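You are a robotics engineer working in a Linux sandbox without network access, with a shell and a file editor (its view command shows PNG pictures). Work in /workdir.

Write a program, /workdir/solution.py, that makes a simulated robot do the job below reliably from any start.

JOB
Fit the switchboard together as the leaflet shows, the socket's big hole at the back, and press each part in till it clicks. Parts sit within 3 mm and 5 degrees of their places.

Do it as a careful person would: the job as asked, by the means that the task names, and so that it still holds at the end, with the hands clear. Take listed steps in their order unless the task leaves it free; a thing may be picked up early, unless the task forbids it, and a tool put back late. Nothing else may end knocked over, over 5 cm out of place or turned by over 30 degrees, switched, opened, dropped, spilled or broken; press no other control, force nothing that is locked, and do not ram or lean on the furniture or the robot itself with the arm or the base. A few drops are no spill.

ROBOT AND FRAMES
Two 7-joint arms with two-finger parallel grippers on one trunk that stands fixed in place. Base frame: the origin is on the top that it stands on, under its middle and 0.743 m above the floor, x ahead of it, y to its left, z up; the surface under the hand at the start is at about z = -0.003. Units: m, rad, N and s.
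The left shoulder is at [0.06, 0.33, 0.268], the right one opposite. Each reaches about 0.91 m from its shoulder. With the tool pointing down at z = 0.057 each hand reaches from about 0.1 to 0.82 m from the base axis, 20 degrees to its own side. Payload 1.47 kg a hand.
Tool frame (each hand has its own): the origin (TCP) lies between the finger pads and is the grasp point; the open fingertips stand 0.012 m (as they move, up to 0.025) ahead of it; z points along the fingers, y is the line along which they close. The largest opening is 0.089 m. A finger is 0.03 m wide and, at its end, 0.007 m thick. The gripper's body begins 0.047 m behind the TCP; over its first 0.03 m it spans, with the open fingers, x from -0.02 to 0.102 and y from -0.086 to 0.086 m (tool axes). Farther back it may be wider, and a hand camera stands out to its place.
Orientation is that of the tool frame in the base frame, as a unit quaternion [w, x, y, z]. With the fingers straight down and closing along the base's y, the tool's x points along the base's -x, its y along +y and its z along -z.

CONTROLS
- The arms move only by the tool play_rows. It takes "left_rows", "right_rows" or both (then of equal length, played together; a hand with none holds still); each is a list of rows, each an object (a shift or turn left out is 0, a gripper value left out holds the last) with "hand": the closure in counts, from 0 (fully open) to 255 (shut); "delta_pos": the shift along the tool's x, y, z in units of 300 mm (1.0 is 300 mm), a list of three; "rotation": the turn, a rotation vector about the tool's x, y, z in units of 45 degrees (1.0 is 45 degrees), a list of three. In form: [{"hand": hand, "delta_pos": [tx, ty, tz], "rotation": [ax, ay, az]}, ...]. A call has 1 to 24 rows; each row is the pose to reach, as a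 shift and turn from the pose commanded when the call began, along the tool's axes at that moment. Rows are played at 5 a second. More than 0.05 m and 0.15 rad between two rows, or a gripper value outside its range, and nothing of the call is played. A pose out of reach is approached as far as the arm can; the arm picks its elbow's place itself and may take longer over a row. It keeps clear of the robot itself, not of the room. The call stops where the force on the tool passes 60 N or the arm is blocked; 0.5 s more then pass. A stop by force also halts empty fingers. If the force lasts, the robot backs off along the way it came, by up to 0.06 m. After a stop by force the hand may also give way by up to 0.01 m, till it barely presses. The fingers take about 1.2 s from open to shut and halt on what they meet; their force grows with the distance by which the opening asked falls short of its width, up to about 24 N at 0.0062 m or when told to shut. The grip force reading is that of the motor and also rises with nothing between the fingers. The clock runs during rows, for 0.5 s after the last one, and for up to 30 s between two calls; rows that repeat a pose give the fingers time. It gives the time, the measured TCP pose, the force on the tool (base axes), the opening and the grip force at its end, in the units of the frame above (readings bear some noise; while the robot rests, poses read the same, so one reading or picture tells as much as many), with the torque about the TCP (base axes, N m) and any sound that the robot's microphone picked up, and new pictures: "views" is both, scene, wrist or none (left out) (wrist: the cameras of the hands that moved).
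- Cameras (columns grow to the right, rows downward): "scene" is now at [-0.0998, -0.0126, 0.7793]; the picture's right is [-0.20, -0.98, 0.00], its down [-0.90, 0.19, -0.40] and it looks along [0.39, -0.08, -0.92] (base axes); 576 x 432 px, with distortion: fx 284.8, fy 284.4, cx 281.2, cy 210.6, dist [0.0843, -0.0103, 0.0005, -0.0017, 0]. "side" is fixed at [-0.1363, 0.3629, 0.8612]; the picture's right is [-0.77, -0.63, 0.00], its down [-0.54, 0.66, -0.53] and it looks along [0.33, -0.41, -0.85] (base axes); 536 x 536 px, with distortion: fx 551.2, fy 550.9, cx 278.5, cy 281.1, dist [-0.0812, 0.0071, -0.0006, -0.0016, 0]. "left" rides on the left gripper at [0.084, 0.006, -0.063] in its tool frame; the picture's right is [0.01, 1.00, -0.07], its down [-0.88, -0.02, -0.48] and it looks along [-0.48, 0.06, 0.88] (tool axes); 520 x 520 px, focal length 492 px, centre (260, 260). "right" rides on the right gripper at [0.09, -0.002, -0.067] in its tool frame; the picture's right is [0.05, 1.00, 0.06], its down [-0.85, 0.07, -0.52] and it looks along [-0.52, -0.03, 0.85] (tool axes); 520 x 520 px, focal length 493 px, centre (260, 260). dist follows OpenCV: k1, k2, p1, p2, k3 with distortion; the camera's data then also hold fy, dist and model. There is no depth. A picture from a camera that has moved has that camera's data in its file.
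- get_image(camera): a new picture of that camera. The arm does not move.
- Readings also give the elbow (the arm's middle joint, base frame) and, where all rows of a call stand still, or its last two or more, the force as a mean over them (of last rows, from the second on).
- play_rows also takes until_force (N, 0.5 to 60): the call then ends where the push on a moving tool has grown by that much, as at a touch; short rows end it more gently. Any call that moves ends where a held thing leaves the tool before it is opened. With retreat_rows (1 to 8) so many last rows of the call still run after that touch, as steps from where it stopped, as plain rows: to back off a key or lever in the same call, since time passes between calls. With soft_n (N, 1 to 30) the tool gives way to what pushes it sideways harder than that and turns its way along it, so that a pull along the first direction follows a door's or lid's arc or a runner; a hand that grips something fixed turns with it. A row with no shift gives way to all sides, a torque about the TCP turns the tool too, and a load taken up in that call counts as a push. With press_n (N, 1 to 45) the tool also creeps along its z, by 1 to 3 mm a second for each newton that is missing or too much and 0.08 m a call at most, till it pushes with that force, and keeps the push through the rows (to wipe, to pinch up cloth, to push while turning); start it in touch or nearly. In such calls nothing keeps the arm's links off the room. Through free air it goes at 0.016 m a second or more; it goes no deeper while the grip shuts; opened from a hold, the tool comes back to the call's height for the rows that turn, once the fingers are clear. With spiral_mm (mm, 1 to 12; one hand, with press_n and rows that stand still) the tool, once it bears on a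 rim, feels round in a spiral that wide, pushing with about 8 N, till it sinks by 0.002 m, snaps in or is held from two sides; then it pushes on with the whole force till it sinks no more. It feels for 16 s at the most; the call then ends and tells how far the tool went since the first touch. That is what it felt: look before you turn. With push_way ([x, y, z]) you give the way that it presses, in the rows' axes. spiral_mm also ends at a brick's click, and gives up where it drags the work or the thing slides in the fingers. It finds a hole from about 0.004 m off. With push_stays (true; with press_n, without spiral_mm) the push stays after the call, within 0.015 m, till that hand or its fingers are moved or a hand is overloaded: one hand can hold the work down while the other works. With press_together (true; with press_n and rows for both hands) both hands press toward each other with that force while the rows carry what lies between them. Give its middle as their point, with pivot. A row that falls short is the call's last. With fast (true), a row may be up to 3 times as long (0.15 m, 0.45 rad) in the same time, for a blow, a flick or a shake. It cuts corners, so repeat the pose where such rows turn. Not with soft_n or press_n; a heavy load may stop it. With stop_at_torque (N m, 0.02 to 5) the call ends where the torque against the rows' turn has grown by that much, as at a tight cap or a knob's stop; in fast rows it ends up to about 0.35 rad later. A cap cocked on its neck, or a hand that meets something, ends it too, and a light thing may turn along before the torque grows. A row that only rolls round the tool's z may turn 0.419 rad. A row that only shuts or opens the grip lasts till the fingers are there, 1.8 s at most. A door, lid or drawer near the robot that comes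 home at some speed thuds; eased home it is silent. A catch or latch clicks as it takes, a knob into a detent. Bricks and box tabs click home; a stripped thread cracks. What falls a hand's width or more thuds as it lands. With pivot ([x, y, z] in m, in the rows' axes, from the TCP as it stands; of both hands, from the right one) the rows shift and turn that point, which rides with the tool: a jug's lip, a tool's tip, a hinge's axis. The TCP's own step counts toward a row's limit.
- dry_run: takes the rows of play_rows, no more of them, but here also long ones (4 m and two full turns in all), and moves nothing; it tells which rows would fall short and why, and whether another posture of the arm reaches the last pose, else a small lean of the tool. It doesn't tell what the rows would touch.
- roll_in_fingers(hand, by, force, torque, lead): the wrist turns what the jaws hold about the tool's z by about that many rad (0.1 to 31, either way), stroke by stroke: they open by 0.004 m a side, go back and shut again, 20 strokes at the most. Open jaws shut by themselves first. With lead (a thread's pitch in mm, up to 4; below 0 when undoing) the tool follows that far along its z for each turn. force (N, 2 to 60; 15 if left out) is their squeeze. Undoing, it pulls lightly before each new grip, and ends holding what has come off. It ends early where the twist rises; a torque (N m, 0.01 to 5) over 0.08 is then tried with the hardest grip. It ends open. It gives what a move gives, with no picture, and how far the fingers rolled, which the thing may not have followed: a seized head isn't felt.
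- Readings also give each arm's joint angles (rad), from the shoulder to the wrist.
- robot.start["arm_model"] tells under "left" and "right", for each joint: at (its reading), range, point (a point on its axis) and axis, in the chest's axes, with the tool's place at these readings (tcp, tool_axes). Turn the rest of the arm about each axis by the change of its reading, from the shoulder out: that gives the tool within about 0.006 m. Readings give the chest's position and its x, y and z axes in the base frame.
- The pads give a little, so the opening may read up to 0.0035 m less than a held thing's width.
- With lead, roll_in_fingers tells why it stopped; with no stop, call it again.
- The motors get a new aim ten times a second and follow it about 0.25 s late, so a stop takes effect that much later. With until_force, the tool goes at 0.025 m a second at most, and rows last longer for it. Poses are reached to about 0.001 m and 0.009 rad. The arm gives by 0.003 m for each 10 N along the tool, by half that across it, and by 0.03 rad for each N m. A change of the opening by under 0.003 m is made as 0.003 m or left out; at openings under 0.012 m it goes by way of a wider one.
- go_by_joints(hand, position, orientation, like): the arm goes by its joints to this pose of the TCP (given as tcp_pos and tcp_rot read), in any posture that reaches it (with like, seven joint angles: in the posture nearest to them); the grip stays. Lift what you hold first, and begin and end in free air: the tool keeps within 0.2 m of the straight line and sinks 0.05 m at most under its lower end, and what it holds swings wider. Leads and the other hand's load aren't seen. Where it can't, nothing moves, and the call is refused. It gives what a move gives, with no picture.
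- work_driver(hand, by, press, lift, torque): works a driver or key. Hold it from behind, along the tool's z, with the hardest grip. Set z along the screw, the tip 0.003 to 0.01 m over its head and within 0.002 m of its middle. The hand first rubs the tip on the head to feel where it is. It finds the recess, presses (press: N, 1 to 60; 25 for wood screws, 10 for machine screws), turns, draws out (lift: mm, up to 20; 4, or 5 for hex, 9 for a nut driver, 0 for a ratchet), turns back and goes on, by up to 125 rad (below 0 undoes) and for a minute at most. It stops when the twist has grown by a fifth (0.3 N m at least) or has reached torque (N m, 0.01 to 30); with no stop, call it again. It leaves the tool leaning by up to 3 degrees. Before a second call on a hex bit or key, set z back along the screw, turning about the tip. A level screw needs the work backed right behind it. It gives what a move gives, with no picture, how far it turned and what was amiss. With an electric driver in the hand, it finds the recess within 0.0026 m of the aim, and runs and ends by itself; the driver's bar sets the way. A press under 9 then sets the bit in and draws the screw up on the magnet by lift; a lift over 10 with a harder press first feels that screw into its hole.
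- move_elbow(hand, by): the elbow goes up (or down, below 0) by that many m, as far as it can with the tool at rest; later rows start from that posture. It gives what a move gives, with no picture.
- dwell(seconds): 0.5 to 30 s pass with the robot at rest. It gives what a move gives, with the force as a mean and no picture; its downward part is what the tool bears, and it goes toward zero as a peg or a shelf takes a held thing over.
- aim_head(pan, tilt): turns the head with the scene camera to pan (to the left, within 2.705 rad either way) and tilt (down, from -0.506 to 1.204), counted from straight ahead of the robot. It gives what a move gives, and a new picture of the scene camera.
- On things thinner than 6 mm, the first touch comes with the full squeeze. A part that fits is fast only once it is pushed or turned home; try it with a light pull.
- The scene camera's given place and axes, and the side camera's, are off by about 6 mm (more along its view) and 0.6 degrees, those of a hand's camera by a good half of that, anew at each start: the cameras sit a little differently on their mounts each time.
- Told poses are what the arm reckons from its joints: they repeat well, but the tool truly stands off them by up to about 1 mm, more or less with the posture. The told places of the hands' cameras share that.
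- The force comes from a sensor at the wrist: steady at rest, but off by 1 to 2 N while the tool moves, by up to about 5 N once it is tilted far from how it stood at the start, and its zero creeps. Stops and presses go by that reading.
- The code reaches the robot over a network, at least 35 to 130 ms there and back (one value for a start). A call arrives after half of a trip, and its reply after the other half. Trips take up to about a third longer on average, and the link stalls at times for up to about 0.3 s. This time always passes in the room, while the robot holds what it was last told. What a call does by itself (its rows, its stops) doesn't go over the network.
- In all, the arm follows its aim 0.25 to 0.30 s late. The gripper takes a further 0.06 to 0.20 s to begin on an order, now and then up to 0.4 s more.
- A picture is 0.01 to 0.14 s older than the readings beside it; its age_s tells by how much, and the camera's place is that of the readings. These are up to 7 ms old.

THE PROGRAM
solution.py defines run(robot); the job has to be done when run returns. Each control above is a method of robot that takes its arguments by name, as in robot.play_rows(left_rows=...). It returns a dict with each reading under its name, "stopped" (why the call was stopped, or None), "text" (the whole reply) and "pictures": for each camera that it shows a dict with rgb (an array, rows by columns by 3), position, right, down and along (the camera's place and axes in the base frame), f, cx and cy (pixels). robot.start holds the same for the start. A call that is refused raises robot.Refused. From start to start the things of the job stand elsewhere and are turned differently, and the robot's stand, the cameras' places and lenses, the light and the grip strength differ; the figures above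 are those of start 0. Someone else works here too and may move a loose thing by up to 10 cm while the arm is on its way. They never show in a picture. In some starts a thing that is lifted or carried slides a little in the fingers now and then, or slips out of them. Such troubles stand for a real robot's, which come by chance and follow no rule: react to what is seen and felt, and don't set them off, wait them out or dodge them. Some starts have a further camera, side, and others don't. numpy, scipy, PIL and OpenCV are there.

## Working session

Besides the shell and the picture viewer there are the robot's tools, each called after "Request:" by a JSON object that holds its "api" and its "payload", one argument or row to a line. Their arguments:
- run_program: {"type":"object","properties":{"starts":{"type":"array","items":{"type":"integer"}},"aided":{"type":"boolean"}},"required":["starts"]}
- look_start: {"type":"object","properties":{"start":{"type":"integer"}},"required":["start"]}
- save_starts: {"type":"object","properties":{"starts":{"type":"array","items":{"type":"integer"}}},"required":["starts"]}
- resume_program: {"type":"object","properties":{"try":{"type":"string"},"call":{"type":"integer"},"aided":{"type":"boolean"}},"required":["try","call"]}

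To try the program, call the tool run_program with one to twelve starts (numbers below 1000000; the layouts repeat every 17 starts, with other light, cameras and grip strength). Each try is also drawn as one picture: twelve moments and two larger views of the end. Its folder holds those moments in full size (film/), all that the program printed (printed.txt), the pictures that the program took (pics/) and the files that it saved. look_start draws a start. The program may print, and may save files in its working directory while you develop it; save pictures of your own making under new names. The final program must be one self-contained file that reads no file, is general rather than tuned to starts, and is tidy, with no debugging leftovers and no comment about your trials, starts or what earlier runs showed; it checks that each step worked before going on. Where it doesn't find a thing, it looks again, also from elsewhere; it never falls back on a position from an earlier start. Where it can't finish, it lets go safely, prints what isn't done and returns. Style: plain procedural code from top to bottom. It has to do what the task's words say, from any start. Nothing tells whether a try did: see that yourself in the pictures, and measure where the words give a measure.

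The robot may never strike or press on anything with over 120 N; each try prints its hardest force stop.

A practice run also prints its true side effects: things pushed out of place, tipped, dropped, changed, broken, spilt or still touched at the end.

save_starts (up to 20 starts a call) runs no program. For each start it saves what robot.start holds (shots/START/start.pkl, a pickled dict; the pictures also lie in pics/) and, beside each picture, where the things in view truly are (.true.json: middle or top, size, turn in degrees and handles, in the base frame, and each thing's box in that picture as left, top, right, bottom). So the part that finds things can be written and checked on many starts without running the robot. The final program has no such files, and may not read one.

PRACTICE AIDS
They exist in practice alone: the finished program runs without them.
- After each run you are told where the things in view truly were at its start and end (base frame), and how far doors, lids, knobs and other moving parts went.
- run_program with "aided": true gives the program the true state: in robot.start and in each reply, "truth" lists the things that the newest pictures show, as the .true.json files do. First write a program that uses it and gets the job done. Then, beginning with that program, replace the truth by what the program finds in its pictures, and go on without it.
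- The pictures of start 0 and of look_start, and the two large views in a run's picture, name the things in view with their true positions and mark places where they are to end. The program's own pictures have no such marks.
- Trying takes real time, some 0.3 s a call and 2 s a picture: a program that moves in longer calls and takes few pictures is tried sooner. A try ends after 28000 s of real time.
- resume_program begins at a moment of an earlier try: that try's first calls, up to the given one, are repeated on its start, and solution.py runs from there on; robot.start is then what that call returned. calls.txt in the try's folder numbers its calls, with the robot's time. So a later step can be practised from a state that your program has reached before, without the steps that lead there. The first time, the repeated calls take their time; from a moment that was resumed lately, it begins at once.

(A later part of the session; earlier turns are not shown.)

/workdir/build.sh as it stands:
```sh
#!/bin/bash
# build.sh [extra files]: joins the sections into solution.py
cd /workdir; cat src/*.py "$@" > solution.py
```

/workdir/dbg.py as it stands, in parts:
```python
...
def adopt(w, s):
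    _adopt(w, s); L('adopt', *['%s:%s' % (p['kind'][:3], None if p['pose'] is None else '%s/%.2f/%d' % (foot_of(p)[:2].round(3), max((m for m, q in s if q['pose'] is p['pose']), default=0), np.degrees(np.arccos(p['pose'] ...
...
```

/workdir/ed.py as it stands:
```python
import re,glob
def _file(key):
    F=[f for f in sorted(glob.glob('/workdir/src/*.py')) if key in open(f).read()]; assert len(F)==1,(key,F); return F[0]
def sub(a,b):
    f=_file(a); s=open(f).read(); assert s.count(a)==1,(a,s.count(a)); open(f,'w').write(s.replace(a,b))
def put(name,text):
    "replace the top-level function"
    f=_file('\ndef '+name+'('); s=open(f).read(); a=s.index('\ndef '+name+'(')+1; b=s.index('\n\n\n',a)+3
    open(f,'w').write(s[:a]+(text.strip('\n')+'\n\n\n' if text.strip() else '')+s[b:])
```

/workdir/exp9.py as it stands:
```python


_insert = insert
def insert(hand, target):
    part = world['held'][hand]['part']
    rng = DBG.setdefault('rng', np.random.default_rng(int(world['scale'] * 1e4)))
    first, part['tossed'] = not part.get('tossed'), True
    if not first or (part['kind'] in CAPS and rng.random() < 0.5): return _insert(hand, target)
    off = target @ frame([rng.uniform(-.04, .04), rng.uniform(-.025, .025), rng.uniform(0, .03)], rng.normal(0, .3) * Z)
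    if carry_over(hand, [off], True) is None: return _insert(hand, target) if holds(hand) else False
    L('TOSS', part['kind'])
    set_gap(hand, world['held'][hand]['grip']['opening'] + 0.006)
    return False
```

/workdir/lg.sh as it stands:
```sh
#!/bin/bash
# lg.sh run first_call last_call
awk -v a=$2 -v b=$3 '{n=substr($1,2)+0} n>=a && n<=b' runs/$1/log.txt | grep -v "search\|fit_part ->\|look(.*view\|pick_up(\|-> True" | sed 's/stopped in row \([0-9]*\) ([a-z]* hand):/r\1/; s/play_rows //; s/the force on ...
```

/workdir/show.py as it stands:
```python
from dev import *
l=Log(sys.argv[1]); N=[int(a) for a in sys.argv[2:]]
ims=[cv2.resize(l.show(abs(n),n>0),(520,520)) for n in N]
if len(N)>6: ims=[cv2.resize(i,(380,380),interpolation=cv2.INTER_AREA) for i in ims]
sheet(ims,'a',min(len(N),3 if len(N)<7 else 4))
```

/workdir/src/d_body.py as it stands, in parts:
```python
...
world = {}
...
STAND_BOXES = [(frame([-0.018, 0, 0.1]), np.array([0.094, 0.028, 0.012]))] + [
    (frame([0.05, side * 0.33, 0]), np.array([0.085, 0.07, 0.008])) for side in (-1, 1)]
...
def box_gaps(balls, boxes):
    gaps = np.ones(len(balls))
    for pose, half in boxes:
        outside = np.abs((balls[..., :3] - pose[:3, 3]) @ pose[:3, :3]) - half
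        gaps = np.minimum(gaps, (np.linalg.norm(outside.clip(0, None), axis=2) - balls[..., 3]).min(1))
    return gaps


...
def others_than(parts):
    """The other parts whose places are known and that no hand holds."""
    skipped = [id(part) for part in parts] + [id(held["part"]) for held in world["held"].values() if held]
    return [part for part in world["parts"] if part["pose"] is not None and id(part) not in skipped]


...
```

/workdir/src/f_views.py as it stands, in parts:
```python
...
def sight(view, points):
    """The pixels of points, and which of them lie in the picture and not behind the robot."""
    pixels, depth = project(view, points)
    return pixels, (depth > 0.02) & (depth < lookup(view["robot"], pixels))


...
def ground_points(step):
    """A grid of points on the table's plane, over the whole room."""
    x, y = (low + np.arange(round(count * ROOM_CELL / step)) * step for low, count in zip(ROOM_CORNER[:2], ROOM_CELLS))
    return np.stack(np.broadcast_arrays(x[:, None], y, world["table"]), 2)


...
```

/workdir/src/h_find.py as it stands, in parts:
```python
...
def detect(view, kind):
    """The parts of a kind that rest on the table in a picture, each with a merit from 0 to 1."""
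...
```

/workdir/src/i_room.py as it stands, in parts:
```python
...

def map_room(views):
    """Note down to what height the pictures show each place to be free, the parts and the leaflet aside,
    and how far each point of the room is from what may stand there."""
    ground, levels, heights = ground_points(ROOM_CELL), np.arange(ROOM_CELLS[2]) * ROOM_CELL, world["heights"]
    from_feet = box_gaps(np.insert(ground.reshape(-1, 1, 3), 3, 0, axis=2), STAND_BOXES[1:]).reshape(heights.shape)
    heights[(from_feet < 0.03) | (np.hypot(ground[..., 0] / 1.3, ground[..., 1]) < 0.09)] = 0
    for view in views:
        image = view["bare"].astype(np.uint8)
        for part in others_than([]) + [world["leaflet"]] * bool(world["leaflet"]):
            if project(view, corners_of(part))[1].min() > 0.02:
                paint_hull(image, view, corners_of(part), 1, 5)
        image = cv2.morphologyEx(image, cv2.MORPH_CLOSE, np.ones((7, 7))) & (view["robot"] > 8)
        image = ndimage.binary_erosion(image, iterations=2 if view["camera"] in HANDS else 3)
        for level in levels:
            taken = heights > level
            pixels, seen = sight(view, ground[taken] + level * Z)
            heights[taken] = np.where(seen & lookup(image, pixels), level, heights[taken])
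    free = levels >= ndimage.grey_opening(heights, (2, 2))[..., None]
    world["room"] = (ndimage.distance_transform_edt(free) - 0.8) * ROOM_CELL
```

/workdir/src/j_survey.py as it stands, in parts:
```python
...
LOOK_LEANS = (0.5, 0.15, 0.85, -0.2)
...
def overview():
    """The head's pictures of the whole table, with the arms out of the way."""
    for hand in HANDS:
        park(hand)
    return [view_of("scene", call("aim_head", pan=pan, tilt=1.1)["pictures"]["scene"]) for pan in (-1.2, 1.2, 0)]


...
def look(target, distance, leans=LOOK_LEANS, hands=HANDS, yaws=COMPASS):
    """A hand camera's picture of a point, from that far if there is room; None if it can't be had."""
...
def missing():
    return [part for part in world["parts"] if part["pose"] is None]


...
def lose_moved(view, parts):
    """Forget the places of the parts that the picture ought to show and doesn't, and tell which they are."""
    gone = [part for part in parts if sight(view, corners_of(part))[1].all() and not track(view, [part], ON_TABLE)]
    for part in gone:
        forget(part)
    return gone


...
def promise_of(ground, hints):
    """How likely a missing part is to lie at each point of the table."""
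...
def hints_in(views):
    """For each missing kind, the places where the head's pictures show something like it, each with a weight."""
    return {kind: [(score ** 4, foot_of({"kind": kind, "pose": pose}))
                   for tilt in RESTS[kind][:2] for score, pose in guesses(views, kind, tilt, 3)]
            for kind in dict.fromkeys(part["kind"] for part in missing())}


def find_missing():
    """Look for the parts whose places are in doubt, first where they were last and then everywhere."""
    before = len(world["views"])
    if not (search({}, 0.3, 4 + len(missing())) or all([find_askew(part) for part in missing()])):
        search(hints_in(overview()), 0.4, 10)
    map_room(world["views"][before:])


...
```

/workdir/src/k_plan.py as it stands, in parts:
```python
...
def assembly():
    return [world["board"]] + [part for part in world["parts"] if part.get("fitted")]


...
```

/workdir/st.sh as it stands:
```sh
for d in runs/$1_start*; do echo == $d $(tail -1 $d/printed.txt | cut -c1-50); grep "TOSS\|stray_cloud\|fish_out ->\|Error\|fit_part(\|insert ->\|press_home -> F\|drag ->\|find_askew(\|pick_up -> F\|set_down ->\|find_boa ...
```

```bash
cd /workdir && cat > e7.py <<'EOF'
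from ed import *
sub('''def map_room(views):''','''def by_the_robot(ground):
    """Which points of the table lie under the robot's feet or its mast, or right beside them."""
    from_feet = box_gaps(np.insert(ground.reshape(-1, 1, 3), 3, 0, axis=2), STAND_BOXES[1:]).reshape(ground.shape[:2])
    return (from_feet < 0.03) | (np.hypot(ground[..., 0] / 1.3, ground[..., 1]) < 0.09)


def map_room(views):''')
sub('''    from_feet = box_gaps(np.insert(ground.reshape(-1, 1, 3), 3, 0, axis=2), STAND_BOXES[1:]).reshape(heights.shape)
    heights[(from_feet < 0.03) | (np.hypot(ground[..., 0] / 1.3, ground[..., 1]) < 0.09)] = 0
''','''    heights[by_the_robot(ground)] = 0
''')
put('search','''
def chance_left(view, ground):
    """For each point of the table, the chance that a part there has gone unnoticed in the picture."""
    return np.where(ndimage.binary_erosion(sight(view, ground)[1], iterations=2), 0.05, 1)


def search(hints, distance, looks, earlier_views=()):
    """Look the table over, the likeliest places first, till no part is missing."""
    ground, wanted, sightings = ground_points(0.02), missing(), []
    unseen = np.prod([1.0 - by_the_robot(ground)] + [chance_left(view, ground) for view in earlier_views], axis=0)
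    for _ in range(looks):
        if not missing():
            break
        worth = unseen * ndimage.gaussian_filter(unseen * promise_of(ground, hints), 4)
        cell = np.unravel_index(worth.argmax(), worth.shape)
        view = look(ground[cell], distance, LOOK_LEANS if unseen[cell] == 1 else world["random"].permutation(LOOK_LEANS))
        unseen[np.linalg.norm(ground - ground[cell], axis=2) < 0.05] *= 0.3
        if view:
            unseen *= chance_left(view, ground)
            world["views"].append(view)
            wanted += lose_moved(view, others_than(wanted + assembly()))
            for kind in dict.fromkeys(part["kind"] for part in wanted):
                sightings += detect(view, kind)
                sizes = [seen["scale"] for _, seen in sightings if seen["kind"] == "board"]
                if sizes:
                    world["scale"], world["size doubt"] = sizes[0], 0.01
            adopt(wanted, sightings)
    return not missing()
''')
sub('''        search(hints_in(overview()), 0.4, 10)''','''        search(hints_in(overview()), 0.4, 24, world["views"][before:])''')
EOF
python e7.py && ./build.sh dbg.py exp9.py && python -c "import solution" && export OMP_NUM_THREADS=1 && python show.py 022_start12 -79 -80 -81 -88
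```

```text
(no output)
```

View /workdir/v/a.png

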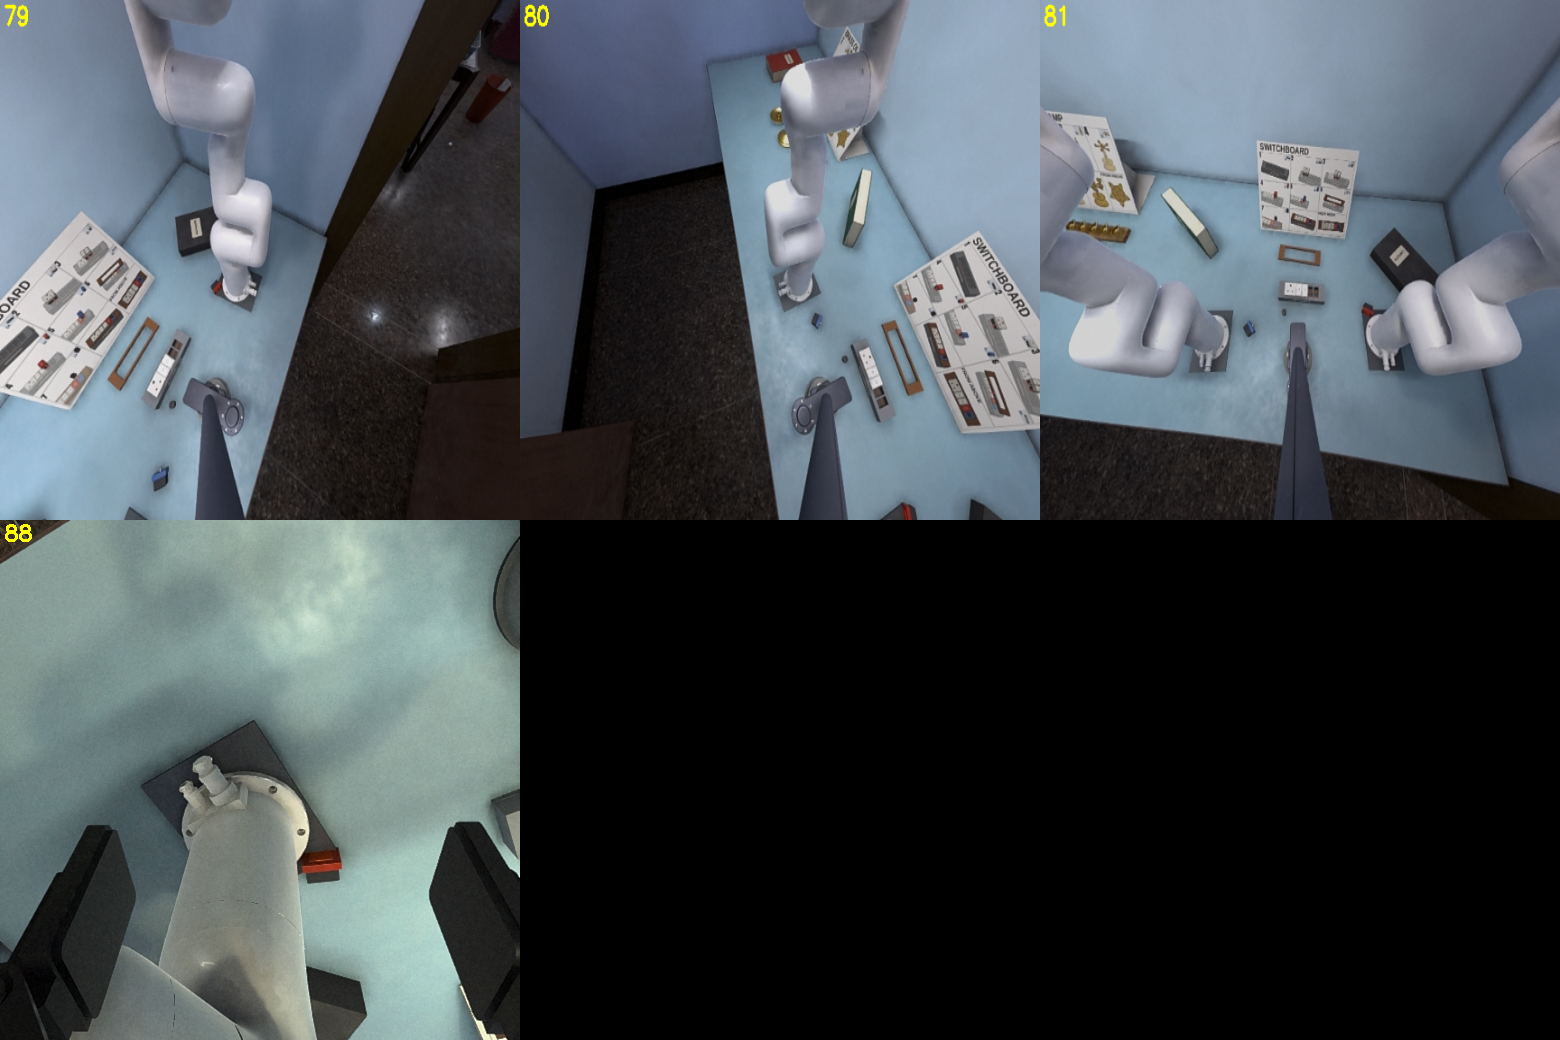

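Request:
{"api": "run_program", "payload": {
  "starts": [6,9,12,14]
}}

```text
start 6: the program ran to its end; ended at 1100 s after 572 calls; force stops 0; side effects: none; picture: runs/023_start6/film.png
truly, at the start (base frame, m): switchboard back middle [0.24, -0.142, 0.008], turned -82.0 degrees; socket module middle [0.187, -0.372, 0.007], turned 27.0 degrees; switch module middle [0.408, 0.096, 0.002], turned -85.0 degrees; switch module middle [0.416, -0.327, 0.002], turned 135.0 degrees; pilot light module middle [0.119, -0.161, 0.002], turned 161.0 degrees; dimmer module middle [0.209, 0.025, 0.003], turned 70.0 degrees; cover plate middle [0.326, -0.054, -0.004], turned -85.0 degrees; dimmer knob middle [0.208, -0.279, -0.001], turned -1.0 degrees; switchboard leaflet middle [0.574, -0.065, 0.118], turned -80.0 degrees
truly, at the end (base frame, m): switchboard back middle [0.245, -0.147, 0.008], turned -82.0 degrees; socket module middle [0.238, -0.1, 0.019], turned -82.0 degrees; switch module middle [0.243, -0.135, 0.02], turned 99.0 degrees; switch module middle [0.247, -0.159, 0.02], turned 98.0 degrees; pilot light module middle [0.251, -0.183, 0.02], turned 98.0 degrees; dimmer module middle [0.254, -0.207, 0.023], turned -82.0 degrees; cover plate middle [0.245, -0.147, 0.029], turned -81.0 degrees; dimmer knob middle [0.254, -0.207, 0.042], turned -16.0 degrees
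The switchboard is fitted together.

start 9: the program ran to its end; ended at 1210 s after 652 calls; force stops 1, the hardest at 61 N; side effects: sb6 knob was dropped, not set down; picture: runs/023_start9/film.png
truly, at the start (base frame, m): switchboard back middle [0.401, -0.335, 0.01], turned 98.0 degrees; socket module middle [0.141, -0.444, 0.009], turned 144.0 degrees; switch module middle [0.277, -0.377, 0.005], turned 19.0 degrees; switch module middle [0.423, -0.615, 0.005], turned -166.0 degrees; pilot light module middle [0.15, -0.129, 0.005], turned 33.0 degrees; dimmer module middle [0.4, -0.122, 0.005], turned 49.0 degrees; cover plate middle [0.498, -0.297, -0.002], turned -91.0 degrees; dimmer knob middle [0.379, -0.528, 0.001], turned 89.0 degrees; green ledger middle [0.484, 0.211, 0.102], turned -133.0 degrees; switchboard leaflet middle [0.663, -0.211, 0.126], turned -95.0 degrees; black ledger middle [0.577, -0.775, 0.102], turned -106.0 degrees
truly, at the end (base frame, m): switchboard back middle [0.397, -0.335, 0.01], turned 98.0 degrees; socket module middle [0.404, -0.385, 0.022], turned 98.0 degrees; switch module middle [0.396, -0.323, 0.023], turned 98.0 degrees; switch module middle [0.399, -0.347, 0.023], turned 98.0 degrees; pilot light module middle [0.392, -0.298, 0.023], turned -82.0 degrees; dimmer module middle [0.388, -0.273, 0.027], turned 98.0 degrees; cover plate middle [0.397, -0.336, 0.032], turned -82.0 degrees; dimmer knob middle [0.377, -0.226, 0.003], turned -172.0 degrees
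Not fitted: knob

start 12: the program ran to its end; ended at 1155 s after 623 calls; force stops 1, the hardest at 64 N; side effects: none; picture: runs/023_start12/film.png
truly, at the start (base frame, m): switchboard back middle [0.191, -0.018, 0.011], turned -95.0 degrees; socket module middle [0.328, -0.213, 0.01], turned 144.0 degrees; switch module middle [0.22, 0.145, 0.006], turned 55.0 degrees; switch module middle [0.194, -0.176, 0.006], turned 118.0 degrees; pilot light module middle [0.323, 0.154, 0.006], turned 6.0 degrees; dimmer module middle [0.083, 0.188, 0.007], turned 127.0 degrees; cover plate middle [0.334, -0.009, 0.0], turned 82.0 degrees; dimmer knob middle [0.131, 0.056, 0.003], turned -90.0 degrees; switchboard leaflet middle [0.512, -0.034, 0.123], turned -96.0 degrees; green ledger middle [0.413, 0.465, 0.066], turned -112.0 degrees; black ledger middle [0.283, -0.458, 0.018], turned -53.0 degrees
truly, at the end (base frame, m): switchboard back middle [0.227, -0.019, 0.011], turned -68.0 degrees; socket module middle [0.209, 0.025, 0.023], turned -67.0 degrees; switch module middle [0.222, -0.008, 0.023], turned 112.0 degrees; switch module middle [0.231, -0.03, 0.023], turned -67.0 degrees; pilot light module middle [0.24, -0.052, 0.023], turned -68.0 degrees; dimmer module middle [0.249, -0.073, 0.027], turned 112.0 degrees; cover plate middle [0.226, -0.019, 0.032], turned 113.0 degrees; dimmer knob middle [0.249, -0.073, 0.045], turned -112.0 degrees
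The switchboard is fitted together.

start 14: the program ran to its end; ended at 1206 s after 620 calls; force stops 1, the hardest at 60 N; side effects: none; picture: runs/023_start14/film.png
truly, at the start (base frame, m): switchboard back middle [0.162, -0.071, 0.012], turned -79.0 degrees; socket module middle [0.273, -0.283, 0.011], turned -115.0 degrees; switch module middle [0.308, -0.1, 0.007], turned 140.0 degrees; switch module middle [0.281, -0.166, 0.007], turned -78.0 degrees; pilot light module middle [0.187, 0.086, 0.007], turned -9.0 degrees; dimmer module middle [0.237, 0.286, 0.008], turned 134.0 degrees; cover plate middle [0.326, 0.04, 0.001], turned -90.0 degrees; dimmer knob middle [0.174, -0.202, 0.004], turned -95.0 degrees; switchboard leaflet middle [0.508, 0.023, 0.137], turned -90.0 degrees; black ledger middle [0.379, -0.473, 0.075], turned 70.0 degrees
truly, at the end (base frame, m): switchboard back middle [0.163, -0.072, 0.012], turned -79.0 degrees; socket module middle [0.154, -0.029, 0.022], turned -79.0 degrees; switch module middle [0.165, -0.083, 0.023], turned 101.0 degrees; switch module middle [0.138, -0.235, 0.012], turned 154.0 degrees; pilot light module middle [0.169, -0.104, 0.023], turned -79.0 degrees; dimmer module middle [0.173, -0.126, 0.026], turned -79.0 degrees; cover plate middle [0.162, -0.073, 0.031], turned -79.0 degrees; dimmer knob middle [0.173, -0.126, 0.043], turned 81.0 degrees
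The switchboard is fitted together.
```

```bash
cd /workdir && ./st.sh 023 1500
```

```text
== runs/023_start12 The switchboard is fitted together.
50 #(socket);73 insert:T;85 #(switch);101 TOSS;120 find_askew(switch);135 askew 5 0.88 [ 0.323 -0.063 0.004] tilt 62;144 fish_out:T;160 insert:F;168 set_down:T;191 insert:T;202 #(switch);220 insert:F;228 set_down:T;252 insert:T;263 #(pilot light);289 insert:T;300 #(dimmer);322 set_down:T;340 TOSS;374 set_down:T;394 insert:F;401 set_down:T;428 insert:T;439 #(cover);452 TOSS;477 insert:T;511 #(knob);524 TOSS;542 pick_up:F;568 set_down:T;589 set_down:T;608 insert:T;

== runs/023_start14 The switchboard is fitted together.
45 #(socket);69 insert:T;81 #(switch);96 TOSS;137 #(switch);159 set_down:T;182 TOSS;215 set_down:T;236 insert:F;244 set_down:T;257 pick_up:F;294 insert:F;301 set_down:T;327 insert:T;339 #(pilot light);365 insert:T;377 #(dimmer);406 insert:T;423 #(cover);440 TOSS;466 insert:T;501 #(knob);519 TOSS;537 pick_up:F;563 set_down:T;571 pick_up:F;594 set_down:T;614 insert:T;

== runs/023_start6 The switchboard is fitted together.
45 #(socket);68 insert:T;79 #(switch);96 TOSS;118 find_askew(switch);133 askew 5 0.82 [ 0.243 -0.167 0.057] tilt 179;149 set_down:T;176 insert:T;189 #(switch);238 insert:T;249 #(pilot light);267 TOSS;289 find_askew(pilot light);304 askew 5 0.75 [ 0.246 -0.197 0.033] tilt 82;327 insert:T;345 #(dimmer);365 TOSS;393 insert:F;407 set_down:T;436 insert:T;454 #(cover);471 TOSS;481 fish_out:F;487 drag:T;511 insert:T;515 #(knob);528 TOSS;557 insert:T;

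== runs/023_start9 Not fitted: knob
61 #(socket);86 insert:T;99 #(switch);113 TOSS;142 set_down:T;165 insert:T;179 #(switch);205 insert:T;220 #(pilot light);244 set_down:T;263 TOSS;281 fish_out:T;311 insert:T;325 #(dimmer);348 TOSS;371 find_askew(dimmer);386 askew 5 0.87 [ 0.46 -0.284 0.002] tilt 83;395 fish_out:T;416 insert:T;431 #(cover);435 fish_out:F;441 drag:T;451 find_askew(cover);466 askew 5 0.90 [ 0.488 -0.284 0.003] tilt 179;475 fish_out:T;489 TOSS;515 insert:T;550 #(knob);563 TOSS;573 fish_out:F;573 drag:F;579 fish_out:F;579 drag:F;585 fish_out:F;585 drag:F;591 fish_out:F;591 drag:F;597 fish_out:F;597 drag:F;603 fish_out:F;603 drag:F;609 fish_out:F;609 drag:F;615 fish_out:F;615 drag:F;621 fish_out:F;621 drag:F;627 fish_out:F;627 drag:F;633 fish_out:F;633 drag:F;639 fish_out:F;639 drag:F;645 fish_out:F;645 drag:F;
```

```bash
cd /workdir && ./lg.sh 023_start14 94 138 140; echo ....; ./lg.sh 023_start14 225 338 130 | grep -v adopt; echo; ./lg.sh 023_start9 562 575 150
```

```text
[96 226] TOSS switch
[99 231] find_board()
[103 236] track v20 board 2 m0.94 mm [ 0. 0. -0.] deg [0. 0. 0.] 
[103 236] find_board -> view20
[103 236] look_in_seat(view20, switch)
[103 236] look_in_seat -> None
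[103 236] press_home(switch, 1)
[107 245] track v21 board 2 m0.84 mm [-0.1 -0.5 0.5] deg [0. 0. 0.] 
[107 245] track v21 switch 1 m0.54 mm [0.3 0.3 5.2] deg [-0. 11.1 0.2] 
[107 245] height_in_seat(view21, switch) -> -0.0047
[110 251] ! {'uf': 10} r5 F [0.1652, -0.0689, 0.0792] [0.0, -0.2, 1.2] 0.0157 
[110 251] lower(left, [ 0.161 -0.0664 0.0632], 10, 0.0020) -> 0.0160
[111 254] ! {'uf': 25} r12 F [0.1656, -0.0699, 0.0792] [0.1, 0.2, 3.1] 0.0157 ol changed by as much as was asked; the commanded pose now lie
[111 254] lower(left, [ 0.161 -0.0664 0.0532], 25, 0.0010) -> 0.0260
[112 260] lower(left, [ 0.161 -0.0664 0.048 ], 38, 0.0010) -> 0.0038
[113 262] lower(left, [ 0.161 -0.0664 0.0432], 50, 0.0010) -> 0.0085
[114 264] push_in(left, [ 0.161 -0.0664 0.0632], 1) -> None
[117 267] track v22 board 2 m0.81 mm [0.2 0.3 0.1] deg [ 0. 0. -0.] 
[117 267] track v22 switch 1 m0.65 mm [0.3 0.1 2.4] deg [-0.6 2.6 -0.1] 
[117 267] height_in_seat(view22, switch) -> -0.0025
[120 274] lower(left, [ 0.1612 -0.0661 0.0633], 10, 0.0020) -> 0.0004
[121 276] lower(left, [ 0.1612 -0.0661 0.0533], 25, 0.0010) -> 0.0000
[122 278] lower(left, [ 0.1612 -0.0661 0.0481], 38, 0.0010) -> 0.0039
[123 281] lower(left, [ 0.1612 -0.0661 0.0433], 50, 0.0010) -> 0.0086
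[124 282] push_in(left, [ 0.1612 -0.0661 0.0633], 1) -> None
[127 286] track v23 board 2 m0.81 mm [0.1 0.1 0.2] deg [0. 0. 0.] 
[127 286] track v23 switch 1 m0.63 mm [0. 0.1 0.6] deg [-0.1 0. 0. ] 
[127 286] height_in_seat(view23, switch) -> -0.0021
[130 292] lower(left, [ 0.1613 -0.066 0.0634], 10, 0.0020) -> 0.0002
[131 295] lower(left, [ 0.1613 -0.066 0.0534], 25, 0.0010) -> 0.0004
[132 297] lower(left, [ 0.1613 -0.066 0.0482], 38, 0.0010) -> 0.0037
[133 299] lower(left, [ 0.1613 -0.066 0.0434], 50, 0.0010) -> 0.0083
[134 301] push_in(left, [ 0.1613 -0.066 0.0634], 1) -> None
[137 304] track v24 board 2 m0.81 mm [-0.1 -0.1 0. ] deg [ 0. 0. -0.] 
[137 304] track v24 switch 1 m0.66 mm [-0.1 -0. -0.3] deg [-0. -0.1 -0. ] 
[137 304] height_in_seat(view24, switch) -> -0.0024
[137 304] fit_part(switch)
....
[228 475] track v36 switch 1 m0.97 mm [ 0.1 -0.3 0.2] deg [-0. -0. -0.2] 
[230 481] lower(left, [ 0.2696 -0.0921 0.03 ]) -> -0.0004
[232 484] insert(left, [ 0.1643 -0.0812 0.0089])
[236 491] track v37 switch 1 m0.88 mm [-3.4 -0.5 1.6] deg [-0.4 -3.7 -0.4] 
[236 491] insert -> False
[236 491] set_down(left, [ 0.25 -0.08 -0.0029], [ 0.25 -0.08 -0.0029], [ 0.25 -0.08 0.0052])
[240 498] track v38 switch 1 m0.94 mm [ 1.2 0.3 -0.6] deg [0.1 0.7 0.2] 
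[242 503] ! {'uf': 4} r14 F [0.2689, -0.0492, 0.0313] [0.9, -0.5, -0.6] 0.0371 
[242 503] lower(left, [ 0.2678 -0.0492 0.0302], 4) -> 0.0011
[244 506] find_board()
[248 512] track v39 board 3 m0.74 mm [ 0. -0. -0.] deg [0. 0. 0.] 
[248 512] find_board -> view39
[248 512] look_in_seat(view39, switch)
[248 512] look_in_seat -> None
[251 518] track v40 knob 1 m0.98 mm [-0.2 -0.3 -0. ] deg [ 0. 0. -0.1] 
[251 518] next_move(switch, [ 0.164 -0.081 0.0088]) -> move(left n1 w37 lean 55/-28 to [ 0.164 -0.081])
[257 529] track v41 switch 1 m0.03 mm [ 0.1 -1.5 0. ] deg [ 0. 0. -0.4] FAIL
[257 529] pick_up -> False
[257 529] find_board()
[261 534] track v42 board 3 m0.79 mm [ 0. 0. -0.1] deg [0. 0. 0.] 
[261 534] find_board -> view42
[261 534] look_in_seat(view42, switch)
[261 534] look_in_seat -> None
[264 541] track v43 knob 1 m0.98 mm [ 0.2 0. -0. ] deg [ 0. 0. -0.] 
[264 541] next_move(switch, [ 0.1642 -0.0812 0.0084]) -> move(left n1 w37 lean 55/-28 to [ 0.164 -0.081])
[268 548] track v44 switch 1 m0.97 mm [ 0.1 -0.2 0. ] deg [ 0. 0. -0.2] 
[270 553] lower(left, [0.2323 0.0353 0.0262]) -> 0.0003
[272 557] insert(left, [ 0.1642 -0.0812 0.0084])
[276 563] track v45 switch 1 m0.99 mm [-0.2 0.7 -0.2] deg [ 0.4 -0.4 -0.1] 
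[276 563] track v45 board 3 m0.58 mm [-0.2 -0.5 0.4] deg [0. 0. 0.1] 
[278 567] ! {'uf': 5} r3 F [0.1679, -0.0987, 0.0877] [0.7, 1.0, 0.3] 0.0371 
[278 567] lower(left, [ 0.1673 -0.0977 0.0478]) -> 0.0399
[278 567] feel_in(left, [ 0.1673 -0.0977 0.0478], switch) -> 0.0399
[281 569] track v46 switch 1 m0.99 mm [-0.1 -0.1 0.1] deg [-0.1 -0.8 -0. ] 
[281 569] track v46 board 3 m0.55 mm [ 0.2 -0.2 -0.3] deg [0. 0. 0.] 
[283 574] ! {'uf': 5} r6 F [0.1675, -0.0972, 0.0767] [1.0, 0.2, 0.8] 0.0371 
[283 574] lower(left, [ 0.1673 -0.0976 0.0478]) -> 0.0289
[283 574] feel_in(left, [ 0.1673 -0.0976 0.0478], switch) -> 0.0289
[286 576] track v47 switch 1 m0.94 mm [-0.1 0. 0.1] deg [ 0.1 -0. -0.1] 
[286 576] track v47 board 3 m0.52 mm [-0.2 0. 0. ] deg [0. 0. 0.] 
[288 580] ! {'uf': 5} r6 F [0.167, -0.099, 0.0768] [0.9, 0.4, 0.9] 0.0371 
[288 580] lower(left, [ 0.1676 -0.0991 0.0479]) -> 0.0289
[288 580] feel_in(left, [ 0.1676 -0.0991 0.0479], switch) -> 0.0289
[291 582] track v48 switch 1 m0.94 mm [ 0.1 0.3 -0.2] deg [ 0.1 -0.1 0. ] 
[291 582] track v48 board 3 m0.53 mm [-0.2 -0.1 0. ] deg [ 0. 0. -0.1] 
[293 586] ! {'uf': 5} r6 F [0.1672, -0.097, 0.0768] [0.9, 0.5, 1.4] 0.0371 
[293 586] lower(left, [ 0.167 -0.096 0.0478]) -> 0.0290
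[293 586] feel_in(left, [ 0.167 -0.096 0.0478], switch) -> 0.0290
[294 587] insert -> False
[294 587] set_down(left, [ 0.25 -0.08 -0.0029], [ 0.25 -0.08 -0.0029], [ 0.25 -0.08 0.0052])
[297 590] track v49 switch 1 m0.99 mm [-0.2 -0. 0.1] deg [-0. -0.1 0. ] 
[299 596] lower(left, [ 0.2583 -0.0939 0.0356], 4) -> 0.0011
[301 600] find_board()
[305 605] track v50 board 3 m0.75 mm [ 0. -0. 0.] deg [ 0. 0. -0.] 
[305 605] find_board -> view50
[305 605] look_in_seat(view50, switch)
[305 605] look_in_seat -> None
[308 610] track v51 pilot light 1 m0.88 mm [ 0.2 -0. -0. ] deg [ 0. -0. 0.2] 
[308 610] track v51 knob 1 m0.98 mm [-0.3 0. -0. ] deg [0. 0. 0.] 
[308 610] next_move(switch, [ 0.1642 -0.0813 0.0086]) -> move(right n1 w37 lean 0/0 to [ 0.164 -0.081])
[315 625] track v52 switch 1 m0.85 mm [-0.2 0. 0. ] deg [ 0. 0. -0.1] 
[317 630] lower(right, [ 0.2537 -0.0858 0.0324]) -> -0.0002
[319 634] insert(right, [ 0.1642 -0.0813 0.0086])
[322 637] track v53 switch 1 m0.85 mm [ 0.3 -0.2 0.1] deg [ 0. 0.8 -0.2] 
[322 637] track v53 board 3 m0.60 mm [-0.4 0.2 -0.1] deg [0. 0. 0.1] 
[324 643] ! {'uf': 5} r15 F [0.1653, -0.0878, 0.0549] [0.2, 0.8, -0.3] 0.0368 
[324 643] lower(right, [ 0.1652 -0.0879 0.0438]) -> 0.0111
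[325 646] ! {'uf': 20} r12 F [0.1651, -0.0882, 0.0513] [-0.2, 0.3, 0.9] 0.0368 
[325 646] lower(right, [ 0.1652 -0.0879 0.0438], 20, 0.0010) -> 0.0075
[325 646] feel_in(right, [ 0.1652 -0.0879 0.0438], switch) -> 0.0075
[327 650] press_home(switch, 1)
[331 653] track v54 board 3 m0.60 mm [ 0.4 -0.4 -0.2] deg [ 0. 0. -0.] 
[331 653] track v54 switch 1 m0.83 mm [0.5 0.9 1.2] deg [ 0.7 -2.4 -0.3] 
[331 653] height_in_seat(view54, switch) -> 0.0089
[334 660] ! {'uf': 10} r11 F [0.1657, -0.0866, 0.0688] [0.0, 0.2, -0.3] 0.0159 
[334 660] lower(right, [ 0.1654 -0.0874 0.0629], 10, 0.0020) -> 0.0059
[335 664] ! {'uf': 25} r16 F snap [0.1655, -0.0872, 0.063] [0.2, -0.7, 1.8] 0.0061 ool changed by as much as was asked; the comman
[335 664] lower(right, [ 0.1654 -0.0874 0.0529], 25, 0.0010) -> 0.0101
[336 666] push_in(right, [ 0.1654 -0.0874 0.0629], 1) -> None

[563 1032] TOSS knob
[566 1036] find_board()
[570 1040] track v88 board 7 m0.92 mm [-0. -0. -0.1] deg [0. 0. 0.] 
[570 1040] find_board -> view88
[570 1040] look_in_seat(view88, knob)
[570 1040] look_in_seat -> None
[573 1046] adopt kno:[ 0.377 -0.226]/0.57/90
[573 1046] next_move(knob, [ 0.388 -0.2732 0.0386]) -> None
[573 1046] fish_out(knob)
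[573 1046] fish_out -> False
[573 1046] drag(knob)
[573 1046] drag -> False
[573 1046] find_board()
```

```bash
cd /workdir && export OMP_NUM_THREADS=1 && python show.py 023_start14 -20 -21 -22 -24 && cp v/a.png v/b.png && python show.py 023_start9 -88 -89
```

```text
(no output)
```

View /workdir/v/b.png

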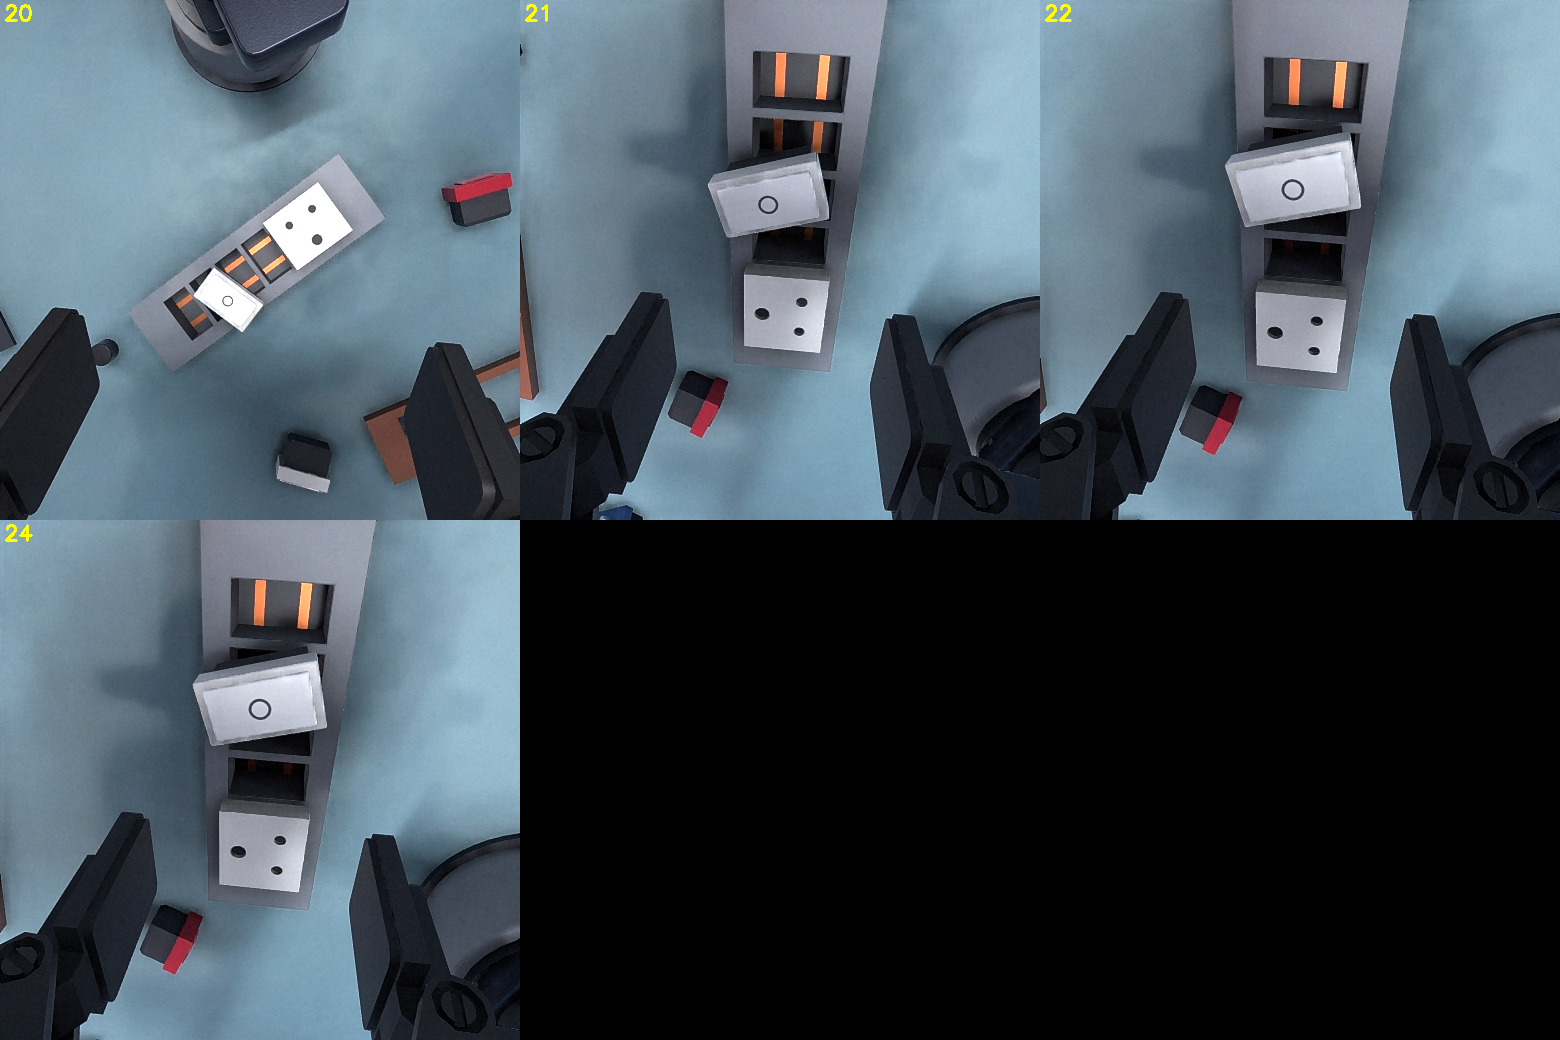

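View /workdir/v/a.png

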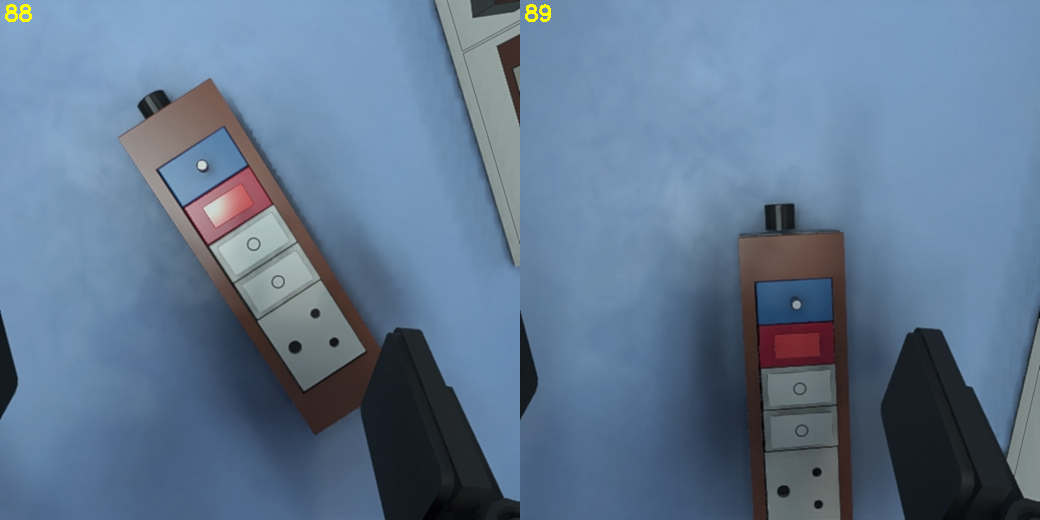

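```bash
cd /workdir && export OMP_NUM_THREADS=1 && grep -h "height_in_seat" runs/01[5-9]_*/log.txt runs/02*/log.txt | awk '{print $NF}' | grep -v None | sort -n | head -12 | tr '\n' ' '; echo; cat t20.py; ./lg.sh 023_start9 431 476 130 | head -30
```

```text
-0.0047 -0.0032 -0.0030 -0.0028 -0.0025 -0.0024 -0.0024 -0.0023 -0.0023 -0.0022 -0.0021 -0.0020 
import re,glob,sys
for d in sorted(glob.glob('runs/%s_start*'%sys.argv[1]),key=lambda d:int(d.split('start')[1])):
    out=[]; mode=None; note=''
    for l in open(d+'/log.txt'):
        if 'calibrate' in l: sc=re.search(r'scale ([\d.]+)',l)[1]
        if 'fit_part(' in l: out.append('|'+l.split('fit_part(')[1][:2])
        if 'insert(' in l or 'press_home(' in l: mode=1
        if 'insert ->' in l or 'press_home ->' in l: mode=None
        if not mode: continue
        if '! ' in l and 'until_force' in l:
            note=('*' if 'snap' in l else '')+(''.join('!'+x for x in re.findall(r'limit at (\d+)',l)))
        m=re.search(r'lower\(\w+, \[.*?\](?:, (\d+))?.*-> (-?[\d.]+)',l)
        if m:
            f=int(m[1] or 5); h=float(m[2])*1000-(0.4*f if f>=25 else 0); out.append('%d:%.1f%s'%(f,h,note)); note=''
        m=re.search(r'height_in_seat.*-> (-?[\d.]+)',l)
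        if m and float(m[1])>0.001: out.append('v%.1f'%(float(m[1])*1000))
    s=" ".join(out); a=s.find("|sw"); b=s.index("|co") if "|co" in s else len(s); print(d.split("start")[1],sc[:4],s[a:b] if len(sys.argv)<3 else s[:a]+s[b:])
[431 800] track v66 board 5 m0.76 mm [-1.8 -0.2 -0.1] deg [0. 0. 1.] 
[431 800] track v66 dimmer 1 m0.89 mm [ 0.6 1.3 -2.3] deg [-1.7 1.2 -0.1] 
[431 800] height_in_seat(view66, dimmer) -> -0.0020
[431 800] fit_part(cover)
[435 806] adopt cov:[ 0.528 -0.296]/0.84/0
[435 806] next_move(cover, [ 0.3986 -0.3344 0.0282]) -> None
[435 806] fish_out(cover)
[435 806] fish_out -> False
[435 806] drag(cover)
[439 817] ! {'uf': 2} r24 F [0.5266, -0.2968, 0.0241] [-0.1, 0.2, 0.4] 0.0486 
[439 817] lower(right, [ 0.5261 -0.2972 0.0226], 2, 0.0010) -> 0.0015
[440 820] ! {'press_n': 3} [0.4828, -0.2723, 0.0206] [0.7, -0.1, 3.1] 0.0486 
[445 826] adopt cov:None
[448 829] adopt cov:None
[448 829] look([ 0.66 -0.27 -0.006], 0.3000, [4]) -> None
[451 833] adopt cov:None
[451 833] look([ 0.66 -0.39 -0.006], 0.3000, [4]) -> None
[451 833] find_askew(cover)
[466 850] stray_cloud 5 0.90 [ 0.488 -0.284 0.003] tilt 179
[466 850] next_move(cover, [ 0.3986 -0.3344 0.0282]) -> None
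[466 850] fish_out(cover)
[469 870] lower(right, [ 0.488 -0.2836 0.0176]) -> -0.0001
[473 875] ! go_by_joints {} stopped (right hand): the held thing left the tool [0.3307, -0.1003, 0.0688] [-0.6, 0.1, 0.3] 0.0211 
[473 875] carry_over(right, [12], False) -> None
```

```bash
cd /workdir && export OMP_NUM_THREADS=1 && python show.py 023_start9 -67 -68 -69 -70 -71 -73
```

```text
(no output)
```

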